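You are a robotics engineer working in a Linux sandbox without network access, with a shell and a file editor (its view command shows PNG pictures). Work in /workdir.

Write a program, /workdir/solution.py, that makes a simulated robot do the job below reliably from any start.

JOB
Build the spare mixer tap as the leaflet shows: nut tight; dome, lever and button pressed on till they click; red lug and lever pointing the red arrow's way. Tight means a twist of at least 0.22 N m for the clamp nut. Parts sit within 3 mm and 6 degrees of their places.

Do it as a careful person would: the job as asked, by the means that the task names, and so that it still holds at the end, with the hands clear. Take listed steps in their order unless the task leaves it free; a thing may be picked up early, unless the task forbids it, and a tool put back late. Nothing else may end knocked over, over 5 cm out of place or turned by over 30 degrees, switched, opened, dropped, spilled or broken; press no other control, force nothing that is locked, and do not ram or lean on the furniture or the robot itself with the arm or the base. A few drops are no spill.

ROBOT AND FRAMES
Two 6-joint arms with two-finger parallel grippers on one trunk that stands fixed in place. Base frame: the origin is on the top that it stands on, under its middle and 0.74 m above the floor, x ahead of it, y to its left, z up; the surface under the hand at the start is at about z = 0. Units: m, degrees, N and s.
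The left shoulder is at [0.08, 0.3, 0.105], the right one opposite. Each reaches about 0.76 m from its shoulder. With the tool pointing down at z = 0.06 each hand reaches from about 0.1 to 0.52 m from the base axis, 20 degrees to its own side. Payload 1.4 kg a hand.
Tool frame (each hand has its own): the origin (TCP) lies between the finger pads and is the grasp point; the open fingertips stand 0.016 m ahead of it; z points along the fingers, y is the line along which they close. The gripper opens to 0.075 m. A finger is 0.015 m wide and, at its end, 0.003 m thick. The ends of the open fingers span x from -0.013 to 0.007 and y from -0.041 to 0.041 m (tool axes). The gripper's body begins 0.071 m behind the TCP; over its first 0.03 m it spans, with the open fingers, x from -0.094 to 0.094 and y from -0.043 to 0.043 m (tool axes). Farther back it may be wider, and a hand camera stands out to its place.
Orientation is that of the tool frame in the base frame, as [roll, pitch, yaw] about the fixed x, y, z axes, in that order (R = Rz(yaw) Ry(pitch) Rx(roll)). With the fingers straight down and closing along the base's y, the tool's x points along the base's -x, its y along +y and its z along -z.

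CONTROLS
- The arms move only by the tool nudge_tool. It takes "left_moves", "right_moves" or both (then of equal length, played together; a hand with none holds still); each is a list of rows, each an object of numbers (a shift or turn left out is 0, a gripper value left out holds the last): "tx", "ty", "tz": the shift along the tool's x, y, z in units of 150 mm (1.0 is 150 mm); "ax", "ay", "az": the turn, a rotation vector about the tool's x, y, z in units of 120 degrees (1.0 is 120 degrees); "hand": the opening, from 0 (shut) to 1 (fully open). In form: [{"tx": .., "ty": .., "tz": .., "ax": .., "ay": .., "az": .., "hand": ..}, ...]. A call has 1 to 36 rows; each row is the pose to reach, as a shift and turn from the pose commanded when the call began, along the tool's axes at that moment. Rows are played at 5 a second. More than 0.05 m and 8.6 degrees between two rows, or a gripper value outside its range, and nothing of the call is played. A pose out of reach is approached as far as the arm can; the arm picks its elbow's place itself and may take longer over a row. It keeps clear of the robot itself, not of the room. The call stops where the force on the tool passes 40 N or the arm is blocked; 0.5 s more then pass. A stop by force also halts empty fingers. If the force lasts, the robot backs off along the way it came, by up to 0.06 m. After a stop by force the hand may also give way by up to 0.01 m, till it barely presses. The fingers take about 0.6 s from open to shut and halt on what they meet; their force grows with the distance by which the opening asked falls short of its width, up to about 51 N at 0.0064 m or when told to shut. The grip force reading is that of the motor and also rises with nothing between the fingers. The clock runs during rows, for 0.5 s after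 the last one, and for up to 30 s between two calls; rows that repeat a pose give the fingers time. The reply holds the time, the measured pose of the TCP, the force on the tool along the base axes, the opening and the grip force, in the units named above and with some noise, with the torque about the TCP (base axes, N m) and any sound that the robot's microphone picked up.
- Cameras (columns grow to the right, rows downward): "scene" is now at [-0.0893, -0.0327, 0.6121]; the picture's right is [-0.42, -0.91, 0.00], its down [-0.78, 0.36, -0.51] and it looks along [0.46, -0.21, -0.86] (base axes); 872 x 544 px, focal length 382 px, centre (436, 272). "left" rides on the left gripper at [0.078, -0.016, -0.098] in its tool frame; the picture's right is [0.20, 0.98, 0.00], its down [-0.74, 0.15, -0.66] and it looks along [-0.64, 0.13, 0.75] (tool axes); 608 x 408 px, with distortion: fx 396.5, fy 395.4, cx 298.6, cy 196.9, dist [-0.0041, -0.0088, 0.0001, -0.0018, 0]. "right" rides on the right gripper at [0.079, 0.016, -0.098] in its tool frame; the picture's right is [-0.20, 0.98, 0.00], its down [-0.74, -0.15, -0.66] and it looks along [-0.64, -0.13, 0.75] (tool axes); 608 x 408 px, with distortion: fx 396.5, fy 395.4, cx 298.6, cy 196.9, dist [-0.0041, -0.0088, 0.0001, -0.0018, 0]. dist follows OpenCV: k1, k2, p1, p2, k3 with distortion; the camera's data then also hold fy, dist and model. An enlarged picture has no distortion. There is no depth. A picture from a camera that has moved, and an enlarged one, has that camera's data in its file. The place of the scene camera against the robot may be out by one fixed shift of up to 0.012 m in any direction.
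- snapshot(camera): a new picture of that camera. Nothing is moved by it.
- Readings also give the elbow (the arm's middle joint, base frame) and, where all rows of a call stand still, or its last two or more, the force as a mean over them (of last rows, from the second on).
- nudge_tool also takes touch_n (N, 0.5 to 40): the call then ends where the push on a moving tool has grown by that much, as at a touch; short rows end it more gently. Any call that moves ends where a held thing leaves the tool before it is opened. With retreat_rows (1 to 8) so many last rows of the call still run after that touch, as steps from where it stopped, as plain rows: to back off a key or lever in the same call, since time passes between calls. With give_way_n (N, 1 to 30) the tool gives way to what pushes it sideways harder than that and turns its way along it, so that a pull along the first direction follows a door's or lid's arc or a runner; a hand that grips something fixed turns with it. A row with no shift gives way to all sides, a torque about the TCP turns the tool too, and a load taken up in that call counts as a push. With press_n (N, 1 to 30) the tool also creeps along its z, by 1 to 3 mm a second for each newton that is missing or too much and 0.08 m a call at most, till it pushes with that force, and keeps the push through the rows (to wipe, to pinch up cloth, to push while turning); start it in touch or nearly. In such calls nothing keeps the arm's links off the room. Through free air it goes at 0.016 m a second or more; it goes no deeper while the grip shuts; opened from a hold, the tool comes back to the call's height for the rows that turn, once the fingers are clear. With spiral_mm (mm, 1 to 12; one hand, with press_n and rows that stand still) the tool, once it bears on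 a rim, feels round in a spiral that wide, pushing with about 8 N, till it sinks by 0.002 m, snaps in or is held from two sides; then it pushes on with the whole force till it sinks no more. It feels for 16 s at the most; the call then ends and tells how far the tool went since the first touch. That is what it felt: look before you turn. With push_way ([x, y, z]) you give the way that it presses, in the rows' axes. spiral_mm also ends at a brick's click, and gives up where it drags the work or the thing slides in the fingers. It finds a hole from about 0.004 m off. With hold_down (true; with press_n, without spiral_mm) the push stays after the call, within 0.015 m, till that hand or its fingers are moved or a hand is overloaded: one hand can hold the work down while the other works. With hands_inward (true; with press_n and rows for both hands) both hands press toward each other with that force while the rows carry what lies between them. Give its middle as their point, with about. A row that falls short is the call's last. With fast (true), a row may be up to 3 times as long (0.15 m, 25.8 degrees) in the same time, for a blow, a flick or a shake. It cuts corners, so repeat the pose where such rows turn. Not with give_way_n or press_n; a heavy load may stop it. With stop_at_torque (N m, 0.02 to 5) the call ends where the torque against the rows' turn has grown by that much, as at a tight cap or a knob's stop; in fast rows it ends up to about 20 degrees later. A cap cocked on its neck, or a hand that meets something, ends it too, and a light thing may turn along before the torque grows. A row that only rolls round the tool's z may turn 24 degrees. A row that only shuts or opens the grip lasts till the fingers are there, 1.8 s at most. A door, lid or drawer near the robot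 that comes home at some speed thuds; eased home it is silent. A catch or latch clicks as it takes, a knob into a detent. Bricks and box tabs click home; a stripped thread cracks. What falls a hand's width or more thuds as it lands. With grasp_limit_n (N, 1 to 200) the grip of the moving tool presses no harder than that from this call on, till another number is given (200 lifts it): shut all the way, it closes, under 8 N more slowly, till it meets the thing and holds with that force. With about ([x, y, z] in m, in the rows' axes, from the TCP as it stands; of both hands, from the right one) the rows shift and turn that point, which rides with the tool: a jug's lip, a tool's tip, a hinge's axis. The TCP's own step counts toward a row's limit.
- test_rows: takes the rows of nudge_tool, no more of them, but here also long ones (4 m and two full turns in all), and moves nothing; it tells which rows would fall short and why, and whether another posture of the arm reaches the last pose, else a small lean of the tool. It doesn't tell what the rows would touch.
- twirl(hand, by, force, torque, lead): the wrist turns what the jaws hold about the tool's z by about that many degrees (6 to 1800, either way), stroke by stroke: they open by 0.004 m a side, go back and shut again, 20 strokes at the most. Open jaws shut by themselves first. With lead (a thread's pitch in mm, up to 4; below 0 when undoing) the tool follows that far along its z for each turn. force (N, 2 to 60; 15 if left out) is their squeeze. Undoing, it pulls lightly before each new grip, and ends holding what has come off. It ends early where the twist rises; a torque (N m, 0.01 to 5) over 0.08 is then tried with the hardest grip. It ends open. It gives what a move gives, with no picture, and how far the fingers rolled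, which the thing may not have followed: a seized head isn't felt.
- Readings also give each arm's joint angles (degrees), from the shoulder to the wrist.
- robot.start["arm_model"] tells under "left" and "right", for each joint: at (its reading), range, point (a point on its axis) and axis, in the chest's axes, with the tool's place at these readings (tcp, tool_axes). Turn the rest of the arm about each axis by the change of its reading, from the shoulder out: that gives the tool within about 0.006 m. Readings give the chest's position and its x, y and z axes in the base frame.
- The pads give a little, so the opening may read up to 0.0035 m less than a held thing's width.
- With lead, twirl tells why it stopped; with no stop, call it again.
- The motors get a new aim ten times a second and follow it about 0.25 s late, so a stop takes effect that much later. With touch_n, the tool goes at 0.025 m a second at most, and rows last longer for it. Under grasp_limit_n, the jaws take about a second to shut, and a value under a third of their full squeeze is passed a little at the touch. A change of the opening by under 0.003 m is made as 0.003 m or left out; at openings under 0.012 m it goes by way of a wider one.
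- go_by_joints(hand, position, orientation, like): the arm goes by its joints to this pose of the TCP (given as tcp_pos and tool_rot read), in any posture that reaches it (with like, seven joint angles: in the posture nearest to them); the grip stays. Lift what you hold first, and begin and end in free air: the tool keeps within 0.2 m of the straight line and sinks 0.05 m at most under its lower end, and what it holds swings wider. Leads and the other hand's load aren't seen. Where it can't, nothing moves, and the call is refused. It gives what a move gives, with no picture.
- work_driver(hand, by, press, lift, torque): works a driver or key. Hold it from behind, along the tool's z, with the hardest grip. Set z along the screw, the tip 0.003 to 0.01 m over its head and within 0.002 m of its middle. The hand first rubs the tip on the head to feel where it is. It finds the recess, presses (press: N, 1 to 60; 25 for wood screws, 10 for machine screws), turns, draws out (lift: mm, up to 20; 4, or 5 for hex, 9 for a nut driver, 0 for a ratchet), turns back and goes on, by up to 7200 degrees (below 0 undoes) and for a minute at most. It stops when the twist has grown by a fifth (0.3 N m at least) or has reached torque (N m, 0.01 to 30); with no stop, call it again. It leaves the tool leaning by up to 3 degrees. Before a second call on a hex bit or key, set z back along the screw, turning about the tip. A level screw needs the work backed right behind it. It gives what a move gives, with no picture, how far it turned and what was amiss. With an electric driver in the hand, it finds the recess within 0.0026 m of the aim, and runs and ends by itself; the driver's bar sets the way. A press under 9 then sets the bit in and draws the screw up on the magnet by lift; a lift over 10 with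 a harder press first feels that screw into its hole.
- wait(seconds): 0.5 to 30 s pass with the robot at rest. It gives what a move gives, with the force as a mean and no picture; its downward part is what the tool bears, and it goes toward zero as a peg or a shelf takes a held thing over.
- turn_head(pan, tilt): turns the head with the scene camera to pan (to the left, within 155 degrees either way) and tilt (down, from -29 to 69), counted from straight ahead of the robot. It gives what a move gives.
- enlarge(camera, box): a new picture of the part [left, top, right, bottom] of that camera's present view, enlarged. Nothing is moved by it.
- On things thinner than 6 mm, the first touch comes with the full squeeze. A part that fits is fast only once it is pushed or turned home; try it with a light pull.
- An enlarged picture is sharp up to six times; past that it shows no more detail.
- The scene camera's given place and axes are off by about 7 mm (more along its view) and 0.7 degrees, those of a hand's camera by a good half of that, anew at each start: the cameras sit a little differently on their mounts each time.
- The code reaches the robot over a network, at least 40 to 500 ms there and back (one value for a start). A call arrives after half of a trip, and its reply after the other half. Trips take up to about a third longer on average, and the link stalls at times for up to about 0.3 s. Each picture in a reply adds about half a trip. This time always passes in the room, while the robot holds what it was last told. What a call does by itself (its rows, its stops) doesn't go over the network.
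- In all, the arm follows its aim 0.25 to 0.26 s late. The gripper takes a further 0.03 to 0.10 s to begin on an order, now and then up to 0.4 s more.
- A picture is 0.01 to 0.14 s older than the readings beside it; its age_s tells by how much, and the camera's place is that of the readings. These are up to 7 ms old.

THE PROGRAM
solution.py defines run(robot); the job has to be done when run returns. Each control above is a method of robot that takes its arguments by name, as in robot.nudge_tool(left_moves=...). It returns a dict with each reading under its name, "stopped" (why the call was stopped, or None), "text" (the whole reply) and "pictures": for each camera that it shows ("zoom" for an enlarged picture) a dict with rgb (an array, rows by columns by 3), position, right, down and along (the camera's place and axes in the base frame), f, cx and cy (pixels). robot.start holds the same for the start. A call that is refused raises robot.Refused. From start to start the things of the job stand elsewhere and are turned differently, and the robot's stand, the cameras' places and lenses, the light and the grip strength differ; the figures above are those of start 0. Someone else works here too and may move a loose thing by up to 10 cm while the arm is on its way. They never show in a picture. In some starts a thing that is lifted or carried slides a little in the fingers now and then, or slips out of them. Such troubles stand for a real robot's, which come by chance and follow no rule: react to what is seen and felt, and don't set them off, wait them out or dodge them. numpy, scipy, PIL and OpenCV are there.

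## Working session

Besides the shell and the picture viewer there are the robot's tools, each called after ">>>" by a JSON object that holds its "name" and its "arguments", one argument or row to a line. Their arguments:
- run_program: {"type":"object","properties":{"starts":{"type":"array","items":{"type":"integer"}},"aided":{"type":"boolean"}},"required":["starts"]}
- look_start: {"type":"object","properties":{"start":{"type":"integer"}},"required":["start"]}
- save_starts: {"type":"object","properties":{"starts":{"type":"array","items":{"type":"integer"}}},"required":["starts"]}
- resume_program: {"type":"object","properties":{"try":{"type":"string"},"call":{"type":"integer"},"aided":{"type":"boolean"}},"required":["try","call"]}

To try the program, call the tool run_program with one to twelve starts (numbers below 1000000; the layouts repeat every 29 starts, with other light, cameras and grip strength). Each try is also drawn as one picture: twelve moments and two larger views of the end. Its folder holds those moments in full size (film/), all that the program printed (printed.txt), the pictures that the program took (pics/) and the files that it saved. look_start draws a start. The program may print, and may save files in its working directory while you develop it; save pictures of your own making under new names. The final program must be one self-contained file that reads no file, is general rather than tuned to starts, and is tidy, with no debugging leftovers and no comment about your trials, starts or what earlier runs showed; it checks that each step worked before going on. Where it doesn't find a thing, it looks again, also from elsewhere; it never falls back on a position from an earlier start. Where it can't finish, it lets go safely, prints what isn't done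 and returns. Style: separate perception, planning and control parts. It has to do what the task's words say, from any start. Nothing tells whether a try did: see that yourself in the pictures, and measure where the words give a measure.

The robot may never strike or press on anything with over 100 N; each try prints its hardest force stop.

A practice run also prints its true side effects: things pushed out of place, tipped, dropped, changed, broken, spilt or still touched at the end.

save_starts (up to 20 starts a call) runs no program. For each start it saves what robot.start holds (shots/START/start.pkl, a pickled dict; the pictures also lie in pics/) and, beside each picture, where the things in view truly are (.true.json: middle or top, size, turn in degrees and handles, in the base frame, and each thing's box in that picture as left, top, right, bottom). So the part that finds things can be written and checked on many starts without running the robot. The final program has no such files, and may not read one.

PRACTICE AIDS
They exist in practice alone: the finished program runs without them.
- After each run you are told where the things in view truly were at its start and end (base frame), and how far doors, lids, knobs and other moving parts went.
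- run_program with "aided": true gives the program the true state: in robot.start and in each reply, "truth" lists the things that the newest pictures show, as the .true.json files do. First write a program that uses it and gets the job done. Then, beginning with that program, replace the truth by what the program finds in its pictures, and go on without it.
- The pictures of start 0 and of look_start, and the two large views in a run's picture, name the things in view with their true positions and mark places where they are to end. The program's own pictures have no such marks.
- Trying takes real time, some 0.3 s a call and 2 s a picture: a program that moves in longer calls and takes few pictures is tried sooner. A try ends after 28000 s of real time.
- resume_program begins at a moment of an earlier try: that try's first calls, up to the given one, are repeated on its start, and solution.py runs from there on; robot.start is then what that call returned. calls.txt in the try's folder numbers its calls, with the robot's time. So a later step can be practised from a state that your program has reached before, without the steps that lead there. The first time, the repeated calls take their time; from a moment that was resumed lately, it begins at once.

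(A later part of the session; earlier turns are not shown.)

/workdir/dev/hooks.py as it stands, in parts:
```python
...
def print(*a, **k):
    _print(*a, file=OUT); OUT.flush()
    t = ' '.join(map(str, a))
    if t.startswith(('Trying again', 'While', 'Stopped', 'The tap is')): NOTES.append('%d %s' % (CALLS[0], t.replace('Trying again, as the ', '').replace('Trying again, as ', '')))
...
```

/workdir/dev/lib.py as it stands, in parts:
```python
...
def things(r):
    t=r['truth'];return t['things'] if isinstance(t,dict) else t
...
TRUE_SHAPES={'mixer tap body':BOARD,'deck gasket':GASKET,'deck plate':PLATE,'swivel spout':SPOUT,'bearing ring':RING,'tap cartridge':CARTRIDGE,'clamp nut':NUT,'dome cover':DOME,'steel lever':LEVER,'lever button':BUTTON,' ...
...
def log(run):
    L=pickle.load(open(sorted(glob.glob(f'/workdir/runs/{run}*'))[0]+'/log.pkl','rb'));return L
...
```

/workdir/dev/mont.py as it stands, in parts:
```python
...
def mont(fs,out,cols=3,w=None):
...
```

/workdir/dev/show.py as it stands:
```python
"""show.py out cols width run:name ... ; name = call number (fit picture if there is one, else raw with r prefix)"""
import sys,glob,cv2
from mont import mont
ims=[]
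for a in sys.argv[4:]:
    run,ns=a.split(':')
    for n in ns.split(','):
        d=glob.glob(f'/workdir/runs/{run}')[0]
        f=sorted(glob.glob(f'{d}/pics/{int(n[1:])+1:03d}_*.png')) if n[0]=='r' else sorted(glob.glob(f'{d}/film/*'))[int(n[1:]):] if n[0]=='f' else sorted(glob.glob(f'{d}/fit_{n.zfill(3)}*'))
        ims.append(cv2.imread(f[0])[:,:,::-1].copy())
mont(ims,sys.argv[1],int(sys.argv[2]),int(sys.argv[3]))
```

View /tmp/m.png

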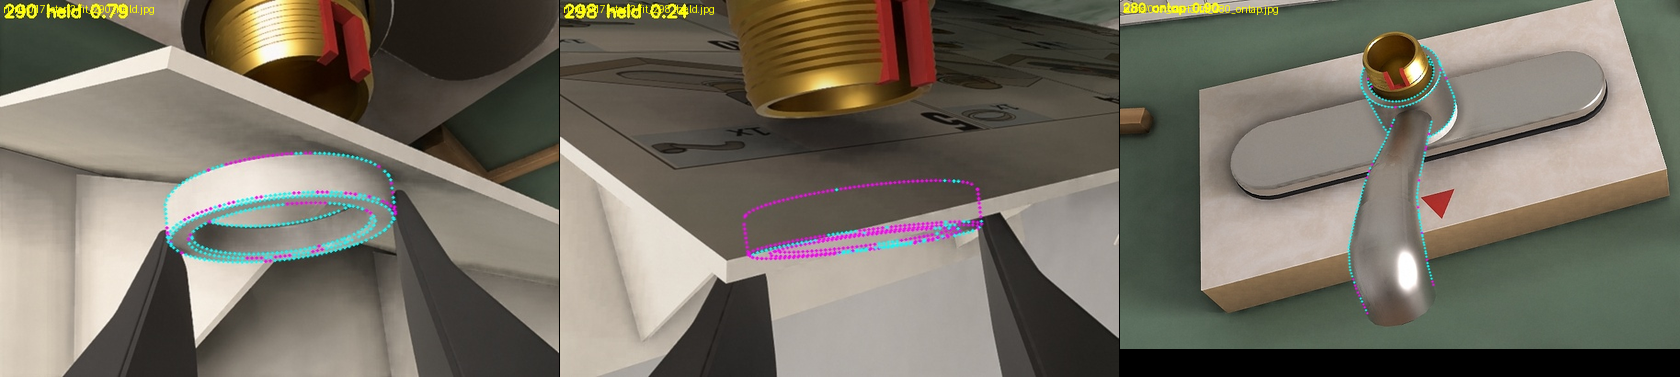

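```bash
cd /workdir; ls runs/020_start29/pics | grep "^1[4-7]" | grep png | tr '\n' ' '; cat dev/mont.py; cd dev; sed -i "s/{int(n\[1:\])+1:03d}_\*.png/{int(n[1:])+1:03d}_*.png/" show.py; python show.py /tmp/m.png 3 520 020_start29:145,159,175,288 020_start42:14,129
```

```text
147_zoom.png 150_zoom.png 170_zoom.png 173_zoom.png 176_scene.png 177_zoom.png 178_scene.png 179_zoom.png import sys,glob
from PIL import Image, ImageDraw
def mont(fs,out,cols=3,w=None):
    ims=[Image.open(f).convert('RGB') if isinstance(f,str) else Image.fromarray(f) for f in fs]
    w=w or ims[0].width; h=int(ims[0].height*w/ims[0].width)
    M=Image.new('RGB',(w*cols,h*((len(ims)+cols-1)//cols)))
    for i,im in enumerate(ims):
        s=min(w/im.width,h/im.height)
        im=im.resize((int(im.width*s),int(im.height*s)),Image.LANCZOS)
        if isinstance(fs[i],str): ImageDraw.Draw(im).text((3,3),'/'.join(fs[i].split('/')[-3:]),fill=(255,255,0))
        M.paste(im,((i%cols)*w,(i//cols)*h))
    M.save(out)
if __name__=='__main__':
    mont(sys.argv[4:],sys.argv[1],int(sys.argv[2]),int(sys.argv[3]))
```

View /tmp/m.png

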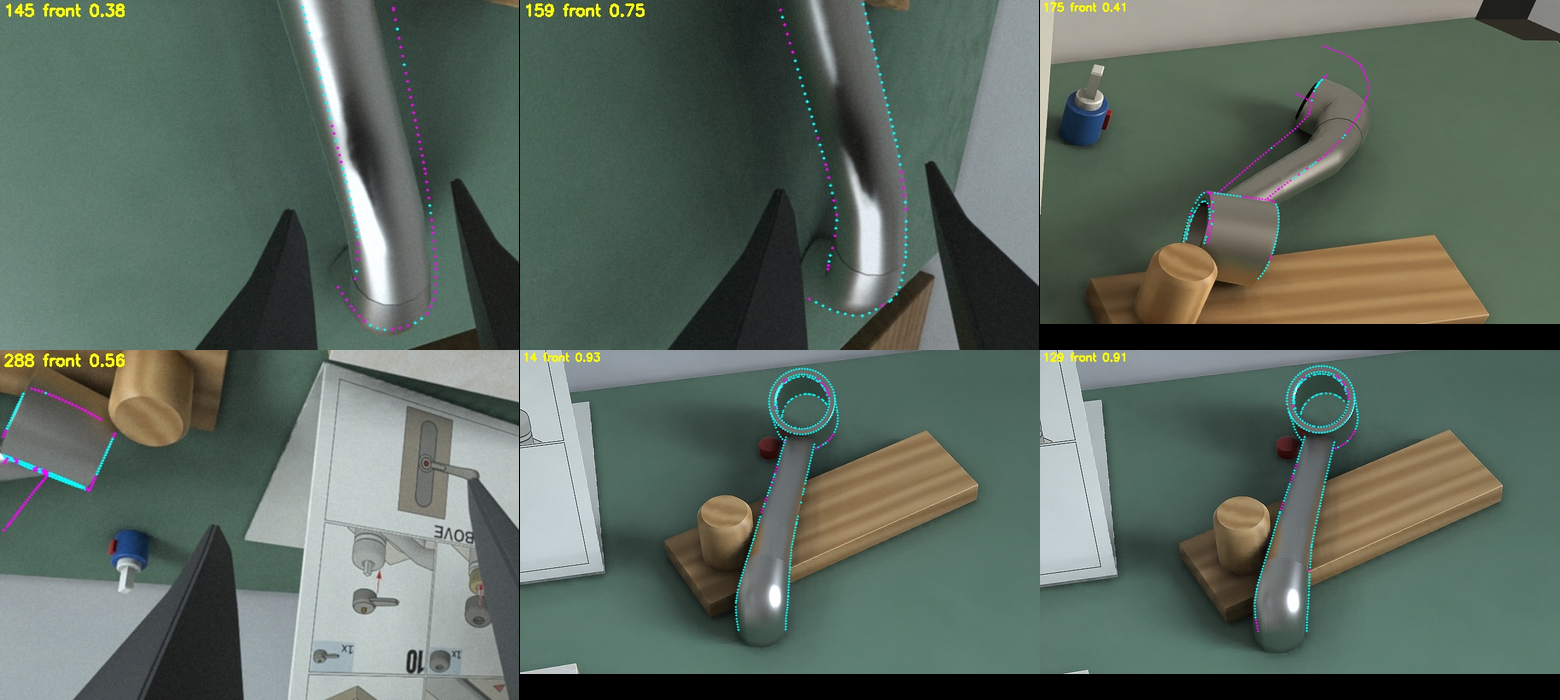

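```bash
cd /workdir/dev; cat > slips.py <<'E'
from lib import *
for run in sys.argv[1:]:
    L=log(run)
    for k,e in enumerate(L):
        if e['r'].get('stopped') and 'left the tool' in str(e['r']['stopped']):
            side='left' if 'left hand' in e['r']['stopped'] else 'right'
            for x in L[k-3:k+1]:
                if side+'_tcp_pos' in x['r']:print(run,x['n'],x['r']['time_s'],len(x['args'].get(side+'_moves',[])),x['r'][side+'_tcp_pos'],x['r'][side+'_opening'],x['r'][side+'_gripper_force'],str(x['r']['stopped'])[:20])
            nxt=[x for x in L[k:] if x['r'].get('truth')][0]
            W=[x for x in L[k:] if 'world' in x][0]['world']
            print('   ',[(t['name'],t['centre'],t['yaw'],t['tilt']) for t in things(nxt['r']) if t['name'] in TRUE_SHAPES and (t['tilt']>3 or 'deck' in t['name'])])
E
python slips.py 020_start29 020_start39 020_start41 017_start0; grep -n "deck plate\|Trying\|While" ../runs/020_start39/out.txt | sed -n 1,32p | cut -c1-170
```

```text
020_start29 163 291.8 2 [0.421, -0.6639, 0.0377] 0.0429 0.0 None
020_start29 164 293.0 1 [0.4218, -0.6638, 0.0387] 0.0247 51.4 None
020_start29 165 295.0 6 [0.4225, -0.6642, 0.0603] 0.0247 50.8 None
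020_start29 166 297.6 19 [0.4802, -0.5362, 0.1642] 0.0 35.7 stopped in row 6 (ri
    [('deck gasket', [0.318, -0.181, 0.043], -88.0, 0), ('deck plate', [0.318, -0.182, 0.051], 92.0, 0), ('swivel spout', [0.546, -0.521, 0.03], -54.0, 94)]
020_start39 90 136.0 2 [0.2219, 0.4552, 0.0246] 0.0715 0.1 None
020_start39 91 137.5 1 [0.2221, 0.4548, 0.0246] 0.0545 51.3 None
020_start39 92 139.1 5 [0.2214, 0.4539, 0.0478] 0.0545 52.5 None
020_start39 93 140.7 18 [0.303, 0.3845, 0.0951] 0.0 39.1 stopped in row 5 (le
    [('deck gasket', [0.297, 0.086, 0.043], -155.0, 0), ('deck plate', [0.279, 0.446, 0.02], 17.0, 0), ('swivel spout', [0.348, -0.149, 0.031], 72.0, 25)]
020_start41 57 83.6 2 [0.2653, 0.2071, 0.0315] 0.072 0.1 None
020_start41 58 84.6 2 [0.2662, 0.2069, 0.0304] 0.072 0.1 None
020_start41 59 86.6 1 [0.2655, 0.2067, 0.0287] 0.0554 16.3 None
020_start41 60 89.3 5 [0.2663, 0.2058, 0.0564] 0.026 0.0 stopped in row 5 (le
    [('deck gasket', [0.248, 0.206, 0.016], 0.0, 0), ('deck plate', [0.248, 0.299, 0.02], 0.0, 0), ('swivel spout', [0.41, -0.39, 0.024], -89.0, 31)]
017_start0 208 315.5 2 [0.4256, -0.6665, 0.0331] 0.0415 0.0 None
017_start0 209 316.6 2 [0.4256, -0.6663, 0.0321] 0.0415 0.0 None
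017_start0 210 317.7 1 [0.4266, -0.666, 0.033] 0.0245 51.4 None
017_start0 211 319.8 6 [0.4278, -0.666, 0.0633] 0.0 24.4 stopped in row 6 (ri
    [('deck gasket', [0.317, -0.182, 0.043], -88.0, 0), ('deck plate', [0.318, -0.183, 0.051], 92.0, 0), ('swivel spout', [0.433, -0.639, 0.027], 31.0, 66)]
8:[12 10s] front deck plate 0.92 362 [225.01 490.07   6.83] 101 1 [ 6.01  8.07 -7.17 -0.78 -0.94  3.66]
80:== [84 127s] deck plate [221.27 484.07  14.  ] left 1.0 93 None
82:[86 131s] front deck plate 0.99 207 [218.92 485.46  15.53] 102 0 [-2.35  1.4   1.53  0.07 -0.05  0.63]
87:Trying again, as the deck plate slipped out of the fingers.
91:   forget deck plate [303.45 406.49  83.73]
97:[105 148s] front deck plate 0.92 383 [263.99 459.44   6.36] 106 1 [11.99 10.44 -7.64 -0.3  -0.8   1.48]
109:== [121 161s] deck plate [267.71 464.43  -0.  ] left 1.2 93 None
111:[123 165s] front deck plate 0.40 83 [276.6  459.66   2.09] 107 0 [ 8.9  -4.77  2.09 -0.02  0.01  0.42]
112:Trying again, as the deck plate is not where it was.
115:   forget deck plate [267.71 464.43  -0.  ]
120:[133 170s] front deck plate 0.92 384 [263.87 459.29   6.56] 106 1 [11.87 10.29 -7.44 -0.31 -0.79  1.47]
130:== [147 182s] deck plate [267.71 464.44   0.  ] left 2.2 93 None
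132:[149 186s] front deck plate 0.37 79 [274.08 467.71   1.98] 107 0 [6.36 3.28 1.98 0.02 0.   0.51]
133:Trying again, as the deck plate is not where it was.
136:   forget deck plate [267.71 464.44   0.  ]
141:[159 190s] front deck plate 0.92 382 [264.13 459.72   6.08] 106 1 [ 9.13  4.72 -7.92 -0.2  -0.79  1.47]
151:== [173 202s] deck plate [267.69 464.49   0.  ] left 2.9 33 None
153:[175 207s] front deck plate 0.37 61 [267.1  464.52   0.34] 107 0 [-0.59  0.02  0.34  0.    0.02  0.62]
154:Trying again, as the deck plate is not where it was.
157:   forget deck plate [267.69 464.49   0.  ]
162:[185 213s] front deck plate 0.93 386 [264.01 459.49   6.36] 106 1 [12.01  7.49 -7.64 -0.24 -0.77  1.48]
172:== [199 225s] deck plate [267.74 464.48  -0.  ] left 3.2 93 None
174:[201 229s] front deck plate 0.39 86 [277.11 468.54   0.37] 107 0 [ 9.37  4.06  0.37 -0.01  0.    0.37]
175:Trying again, as the deck plate is not where it was.
178:   forget deck plate [267.74 464.48  -0.  ]
183:[211 234s] front deck plate 0.92 382 [263.9  459.45   6.45] 106 1 [11.9  10.45 -7.55 -0.29 -0.78  1.49]
193:== [225 246s] deck plate [267.68 464.51   0.  ] left 3.9 33 None
195:[227 250s] front deck plate 0.28 44 [268.7  458.05   0.31] 107 0 [ 1.02 -6.46  0.31  0.    0.    0.93]
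196:Trying again, as the deck plate is not where it was.
199:   forget deck plate [267.68 464.51   0.  ]
204:[237 256s] front deck plate 0.92 383 [263.93 459.45   6.39] 106 1 [11.93 10.45 -7.61 -0.34 -0.81  1.46]
214:== [251 268s] deck plate [267.67 464.47   0.  ] left 4.2 93 None
```

```bash
cd /workdir; grep -n "ontap clamp" -A1 runs/020_start40/out.txt | grep -v "^--" | cut -c1-150; grep -n "TRI lever\|BIAS lever\|witness\|feel" runs/020_start40/out.txt | tail -18 | cut -c1-170; echo; grep -n "lever" runs/020_start55/out.txt | head -24| cut -c1-170; sed -n '/^== .* deck plate/,/out of reach\./p' runs/020_start55/out.txt | tail -12 | cut -c1-200
```

```text
286:[270 503s] ontap clamp nut 0.79 280 [ -0.95  -0.07 123.72  -0.17  -0.42  -9.84]
287-   truth clamp nut [0.186, 0.009, 0.13] -17.0 0 [0.121, 0.139]
290:[273 503s] ontap clamp nut 0.80 281 [ -0.95  -0.06 123.72  -0.2   -0.41  -9.84]
291-   truth clamp nut [0.186, 0.009, 0.13] -17.0 0 [0.121, 0.139]
293:[275 503s] ontap clamp nut 0.79 280 [ -0.95  -0.07 123.73  -0.19  -0.42  -9.84]
294-   truth clamp nut [0.186, 0.009, 0.13] -17.0 0 [0.121, 0.139]
324:[299 553s] ontap clamp nut 0.80 282 [ -0.92  -0.15 123.7   -0.15  -0.42  -9.68]
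325-   truth clamp nut [0.186, 0.009, 0.13] -16.0 0 [0.121, 0.139]
328:[302 553s] ontap clamp nut 0.81 285 [ -0.93  -0.14 123.72  -0.14  -0.43  -9.68]
329-   truth clamp nut [0.186, 0.009, 0.13] -16.0 0 [0.121, 0.139]
331:[304 553s] ontap clamp nut 0.81 286 [ -0.93  -0.14 123.72  -0.15  -0.42  -9.68]
332-   truth clamp nut [0.186, 0.009, 0.13] -16.0 0 [0.121, 0.139]
363:[330 612s] ontap clamp nut 0.80 284 [ -0.94  -0.16 123.72  -0.14  -0.42  -9.74]
364-   truth clamp nut [0.186, 0.009, 0.13] -16.0 0 [0.121, 0.139]
367:[333 612s] ontap clamp nut 0.81 286 [ -0.95  -0.16 123.75  -0.13  -0.42  -9.74]
368-   truth clamp nut [0.186, 0.009, 0.13] -16.0 0 [0.121, 0.139]
370:[335 612s] ontap clamp nut 0.80 283 [ -0.95  -0.16 123.74  -0.14  -0.42  -9.74]
371-   truth clamp nut [0.186, 0.009, 0.13] -16.0 0 [0.121, 0.139]
403:[360 669s] ontap clamp nut 0.79 281 [ -0.93  -0.12 123.69  -0.09  -0.41  -9.72]
404-   truth clamp nut [0.186, 0.009, 0.13] -15.0 0 [0.121, 0.139]
407:[363 669s] ontap clamp nut 0.81 285 [ -0.94  -0.14 123.71  -0.1   -0.41  -9.72]
408-   truth clamp nut [0.186, 0.009, 0.13] -15.0 0 [0.121, 0.139]
410:[365 669s] ontap clamp nut 0.79 280 [ -0.94  -0.13 123.71  -0.09  -0.42  -9.72]
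411-   truth clamp nut [0.186, 0.009, 0.13] -15.0 0 [0.121, 0.139]
443:[394 731s] ontap clamp nut 0.77 273 [ -0.52  -0.08 122.97  -0.12  -0.44  -9.78]
444-   truth clamp nut [0.186, 0.009, 0.13] -15.0 0 [0.121, 0.139]
482:[449 877s] ontap clamp nut 0.83 285 [ -0.92   0.03 119.12  -0.12  -0.38  -9.78]
483-   truth clamp nut [0.186, 0.009, 0.126] -30.0 0 [0.117, 0.135]
148:[141 261s] witness [-33.38 -41.04  39.36  51.02 -26.93  48.05]
228:[223 418s] witness [ 49.05 -37.41  17.24  75.92   7.55  -1.8 ]
347:[316 584s] witness [ 63.33 -45.12  35.15  67.54  -0.3   28.76]
387:[347 642s] witness [ 63.33 -45.12  35.15  67.54  -0.3   28.76]
427:[379 702s] witness [ 63.33 -45.12  35.15  67.54  -0.3   28.76]
545:[513 994s] witness [-27.74 -35.66  29.81  60.35 -34.12  35.25]
550:[516 998s] TRI lever [0.68 0.3 ] 269 [ 0.25  0.07 -0.35 -0.43  0.02 -0.01] depth -0.44 of 140
556:[520 1003s] TRI lever [0.57 0.35] 251 [ 0.88  0.34 -1.75  0.2  -1.21  0.97] depth -1.84 of 140
562:   [530 1031s] feel False off [ 1.78 -3.73 14.26 -0.9   0.87 -5.6 ] miss [-4.18 -3.48  0.03 -0.85  0.91  0.4 ] F [-0.8 -0.8  0.6] M [ 0.07  0.02 -0.02] op 35.0 58.4
570:   [536 1052s] feel False off [ 2.02 -2.81 14.09 -0.51  0.73 -5.58] miss [-3.99 -2.69  0.15 -0.47  0.76  0.42] F [-1.5 -1.   3.9] M [ 0.07 -0.06  0.02] op 35.0 58.5
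583:[550 1081s] witness [-27.74 -35.66  29.81  60.35 -34.12  35.25]
588:[553 1085s] TRI lever [0.7  0.22] 255 [-0.16 -0.01  0.24 -0.43 -0.04 -0.03] depth 0.28 of 141
594:[558 1091s] TRI lever [0.55 0.41] 254 [ 2.61  0.78 -3.22 -0.48  0.66  0.12] depth -4.28 of 141
601:[561 1094s] TRI lever [0.66 0.19] 236 [-0.31 -0.05  0.46 -0.35 -0.01 -0.04] depth 0.55 of 140
607:[565 1099s] TRI lever [0.71 0.21] 256 [-0.18 -0.04  0.3  -0.28  0.07 -0.09] depth 0.34 of 141
613:   [575 1127s] feel False off [ 1.6  -1.55 14.73 -0.23  0.67 -5.55] miss [-4.41 -1.53  0.27 -0.19  0.68  0.45] F [-1.9 -2.1  0.1] M [ 0.04  0.02 -0.01] op 35.0 58.7
621:   [581 1148s] feel False off [ 2.24 -1.7  14.62 -0.31  0.63 -5.59] miss [-3.79 -1.64  0.39 -0.28  0.64  0.41] F [-0.9 -0.9  4.6] M [ 0.05 -0.04 -0.01] op 35.0 58.0

14:[18 10s] front lever 0.25 90 [ 245.4  -375.57   -5.29] 140 0 [-0.24  6.08 -5.29  0.09  0.02  5.28]
15:[19 10s] front lever 0.21 78 [  22.37 -210.55   -3.28] -97 0 [ 0.91  0.35 -3.28 -0.09 -0.02  7.55]
16:[20 10s] front lever 0.14 51 [ 226.49 -371.09    6.68] -26 0 [-0.89 -1.57  6.68  0.14 -0.06  4.41]
17:[21 10s] front lever 0.14 54 [-65.58  34.39   0.72] -74 0 [ 3.88  2.29  0.72 -0.22  0.1   1.45]
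22:[28 23s] front lever 0.21 77 [  22.67 -211.74   -6.71] -97 1 [ 1.21  2.16 -6.71  0.14 -0.54  8.  ]
24:[32 26s] front lever 0.14 24 [  62.07 -199.06    1.25] -71 0 [-3.47 -6.17  1.25  0.05  0.01  4.42]
25:[33 26s] front lever 0.22 81 [ 23.65 262.93   0.78] -94 1 [ 8.65 -4.03  0.78  0.   -0.77 -3.98]
26:[34 26s] front lever 0.21 29 [  62.42 -208.22    0.89] 133 0 [-3.23 -0.58  0.89  0.11 -0.08 -1.61]
27:== survey [36 29s] lack ['lever'] 466
59:[72 91s] front lever 0.19 22 [131.15 367.75   3.58] 40 0 [-1.21  2.4   3.58  0.06  0.05 -5.28]
60:[73 91s] front lever 0.18 42 [101.33 363.71  -3.51] 28 0 [-0.05  2.19 -3.51  0.04 -0.12 -1.99]
71:[94 152s] front lever 0.14 28 [ 267.55 -173.92    4.42] -105 0 [ 3.09 -2.02  4.42 -0.08  0.11 -0.25]
72:[95 152s] front lever 0.15 36 [ 266.78 -179.4     6.12] 83 1 [ 5.78  5.56  6.12  0.89  0.18 -6.65]
78:[104 176s] front lever 0.00 0 [ 527.54 -213.89    0.  ] -75 0 [0. 0. 0. 0. 0. 0.]
79:[105 176s] front lever 0.00 0 [ 551.51 -286.     -4.7 ] 105 0 [ 5.05  3.11 -4.7   0.02 -0.01  0.24]
80:[106 176s] front lever 0.00 0 [ 519.   -156.04    0.  ] -90 0 [0. 0. 0. 0. 0. 0.]
81:[107 176s] front lever 0.00 0 [ 528.46 -235.11    0.  ] 105 0 [0. 0. 0. 0. 0. 0.]
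83:[110 180s] front lever 0.18 57 [ 82.49 -14.72  -2.1 ] 71 0 [ 4.95 -1.61 -2.1  -0.11  0.35 -3.72]
89:[121 201s] front lever 0.20 75 [  21.25 -210.04    0.25] -96 1 [-3.21 -2.14  0.25 -0.07 -0.9   8.97]
90:[122 201s] front lever 0.14 54 [-65.42  35.24  -3.59] -74 0 [ 4.04  3.13 -3.59 -0.14 -0.06  1.41]
91:[123 201s] front lever 0.16 62 [  27.09 -207.16   -1.71] 8 0 [ 3.2  -1.7  -1.71  0.21  0.12 -6.71]
92:[124 201s] front lever 0.15 54 [-68.75  44.23   1.84] 1 0 [ 4.21  3.23  1.84  0.21 -0.13  0.55]
93:[127 206s] front lever 0.19 72 [  22.23 -212.48   -3.86] -98 0 [-2.23 -1.58 -3.86 -0.01 -0.17  7.07]
94:[128 206s] front lever 0.15 58 [  25.97 -207.78    0.89] 9 0 [ 2.08  0.68  0.89  0.13  0.01 -5.96]
  File "solution.py", line 2891, in _followed
    _follow(self,path,push,*a,**k)
    ~~~~~~~^^^^^^^^^^^^^^^^^^^^^^^
  File "solution.py", line 1968, in follow
    self.nudge(chunk, opening, **options)
    ~~~~~~~~~~^^^^^^^^^^^^^^^^^^^^^^^^^^^
  File "solution.py", line 1925, in nudge
    reply = self.rig.call("nudge_tool", **{f"{self.side}_moves": rows}, **options)
  File "solution.py", line 2761, in _logged
    if self.readings['time_s'] > LIMIT: raise RuntimeError('dev time limit')
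                                        ^^^^^^^^^^^^^^^^^^^^^^^^^^^^^^^^^^^^
RuntimeError: dev time limit
```

```bash
cd /workdir; sed -n 1,156p src/b_shapes.py | sed -n '/^def lever_mesh/,/^$/p;/^def tube/,/^$/p;/^def sweep/,/^$/p'; grep -n "^def \|^class \|    def " src/a_geometry.py src/b_shapes.py | cut -c1-140; cd dev; python - <<'E'
import glob,cv2,numpy as np
from mont import mont
f=['020_start40/fit_516_tri','020_start40/fit_558_tri','018_start3/fit_396_tri']
ims=[cv2.imread(f'/workdir/runs/{x}.jpg')[:,:,::-1].copy() for x in f]
mont(ims,'/tmp/m.png',1,1216)
E
```

```text
def lever_mesh():
    hub = lathe([(18.05, 0), (18.05, 17.2), (16.07, 21.4), (3.8, 22.2), (3.8, 26.4), (3.0, 27.4)],
                drawn=(2,), crease=70 * DEG)
    stations = [(16, 7.66, 14.2, 17.2), (62.8, 6.4, 28.1, 31), (68, 3.7, 28.9, 33)]
    return hub + loft([np.array([(x, -y, a), (x, y, a), (x, y, b), (x, -y, b)]) * MM for x, y, a, b in stations])

src/a_geometry.py:19:def pose(position=(0, 0, 0), rotation=None):
src/a_geometry.py:27:def shift(x=0.0, y=0.0, z=0.0):
src/a_geometry.py:31:def turn_x(a):
src/a_geometry.py:36:def turn_y(a):
src/a_geometry.py:41:def turn_z(a):
src/a_geometry.py:46:def twist(x):
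src/a_geometry.py:51:def untwist(T):
src/a_geometry.py:55:def inv(T):
src/a_geometry.py:59:def apply(T, points):
src/a_geometry.py:63:def carried(T, points):
src/a_geometry.py:68:def moved(T, x):
src/a_geometry.py:74:def offset(A, B):
src/a_geometry.py:79:def raised(T, height):
src/a_geometry.py:84:def unit(v):
src/a_geometry.py:88:def norm(v):
src/a_geometry.py:92:def wrap(a):
src/a_geometry.py:96:def yaw_of(T):
src/a_geometry.py:100:def tilt_of(T):
src/a_geometry.py:104:class Mesh:
src/a_geometry.py:107:    def __init__(self, vertices, faces, lines=(), crease=50 * DEG):
src/a_geometry.py:121:    def __add__(self, other):
src/a_geometry.py:132:    def at(self, T):
src/a_geometry.py:137:    def facing(self, eye):
src/a_geometry.py:140:    def outline(self, eye):
src/a_geometry.py:145:    def hides(self, eye, points, gap=0.8 * MM):
src/a_geometry.py:156:def loft(loops, drawn=(), caps=True, crease=50 * DEG):
src/a_geometry.py:172:def lathe(profile, drawn=(), caps=True, sides=40, crease=50 * DEG):
src/a_geometry.py:180:def prism(outline, low, high):
src/a_geometry.py:185:def box(x0, x1, y0, y1, z0, z1):
src/a_geometry.py:189:def hull(points, crease=25 * DEG):
src/b_shapes.py:8:def block(x0, x1, y0, y1, z0, z1, rounding=0.0):
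src/b_shapes.py:14:def disc(radius, z0, z1, x=0.0, y=0.0):
src/b_shapes.py:18:def rod(a, b, radius):
src/b_shapes.py:25:def placed(solids, T):
src/b_shapes.py:29:def stadium(half_width, half_length):
src/b_shapes.py:35:def slab(levels):
src/b_shapes.py:40:def hole(radius, top, y=0.0):
src/b_shapes.py:45:def pipe(path, hub, sides=20):
src/b_shapes.py:57:class Shape:
src/b_shapes.py:60:    def __init__(self, name, mesh, solids, weight=0.0, balance=(0, 0, 0)):
src/b_shapes.py:69:def skin_of(solid):
src/b_shapes.py:88:def board_mesh():
src/b_shapes.py:100:def lever_mesh():
src/b_shapes.py:110:def leaflet_mesh():
src/b_shapes.py:112:    def frame(x, y, low, high):
src/b_shapes.py:166:def finger_mesh(side):
src/b_shapes.py:175:def fingers_at(opening):
```

View /tmp/m.png

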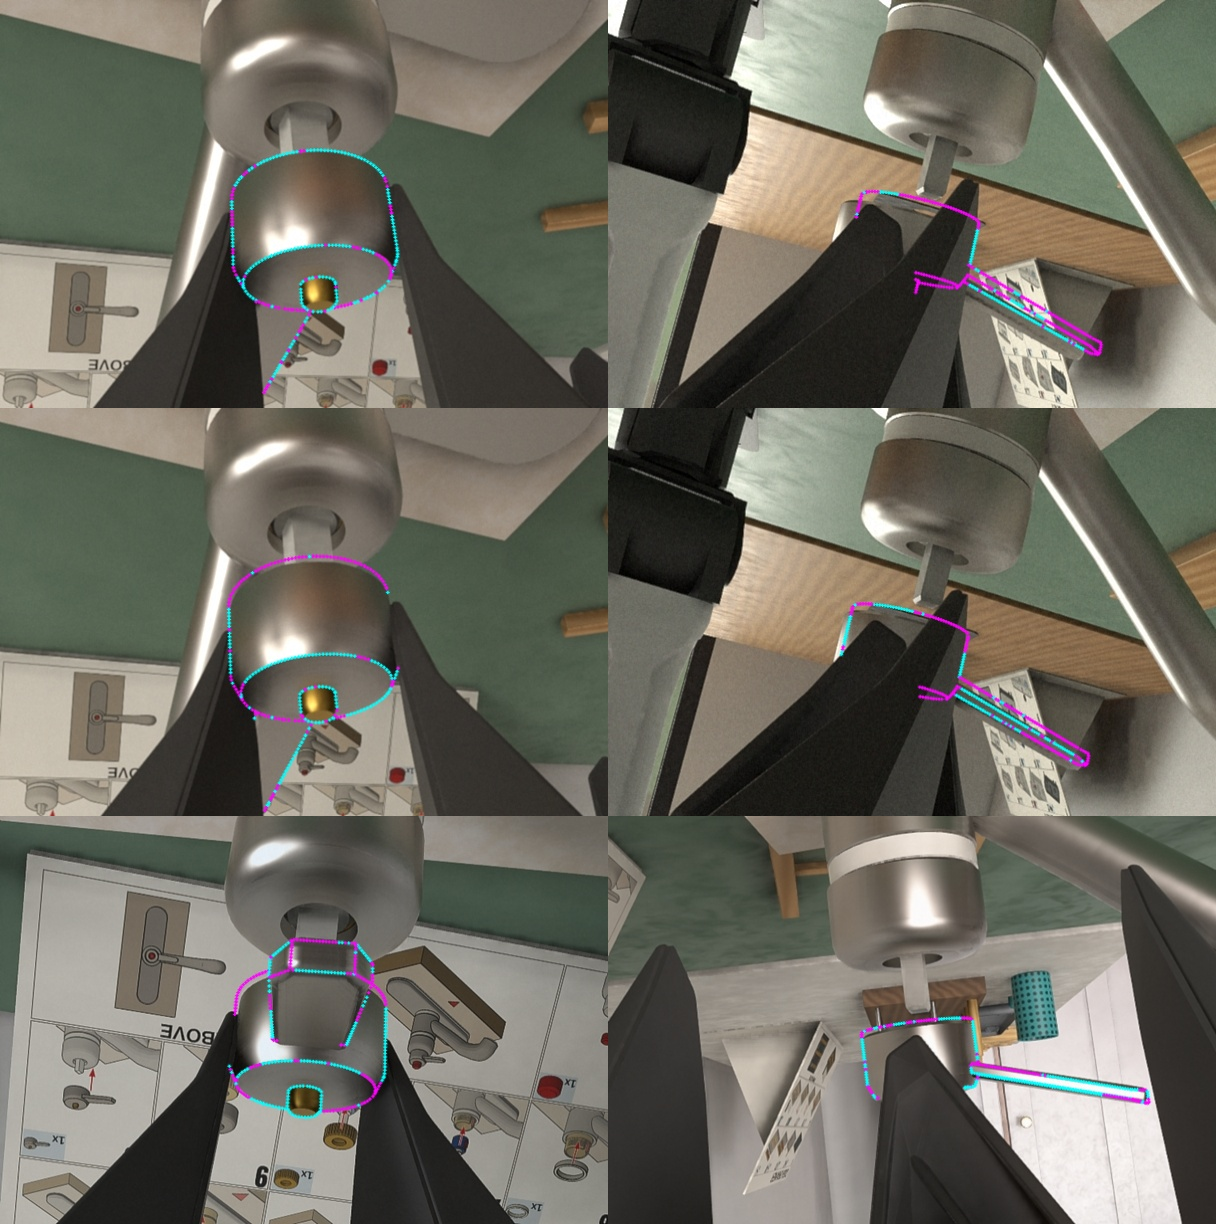

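```bash
cd /workdir; wc -l src/*.py dev/*.py | tail -40; ls runs | tail -30
```

```text
    35 dev/exp4.py
    44 dev/exp5.py
    23 dev/exp6.py
    34 dev/exp7.py
     1 dev/exp8.py
    20 dev/fake.py
    34 dev/fing.py
    26 dev/fing2.py
    38 dev/fing3.py
   177 dev/hooks.py
    20 dev/k0.py
    56 dev/kin.py
   141 dev/lib.py
     7 dev/mats.py
    17 dev/mkcal.py
    27 dev/mkset.py
    14 dev/mksp.py
    14 dev/mont.py
   585 dev/p.py
    34 dev/pathb.py
    41 dev/plan1.py
   298 dev/pre.py
    13 dev/q.py
    25 dev/selfc.py
    14 dev/selfc2.py
    11 dev/show.py
    31 dev/shp1.py
    40 dev/shp2.py
    34 dev/shp3.py
    17 dev/shp4.py
    15 dev/shp5.py
    11 dev/slips.py
     7 dev/t.py
    24 dev/v.py
    12 dev/wall1.py
    18 dev/why.py
    19 dev/why2.py
     9 dev/why3.py
    21 dev/why4.py
  5133 total
013_start28
014_start28
015_start28
016_start28
017_start0
017_start1
017_start10
017_start11
017_start2
017_start3
017_start4
017_start5
017_start6
017_start7
017_start8
017_start9
018_start1
018_start3
020_start29
020_start33
020_start35
020_start37
020_start39
020_start40
020_start41
020_start42
020_start45
020_start48
020_start51
020_start55
```

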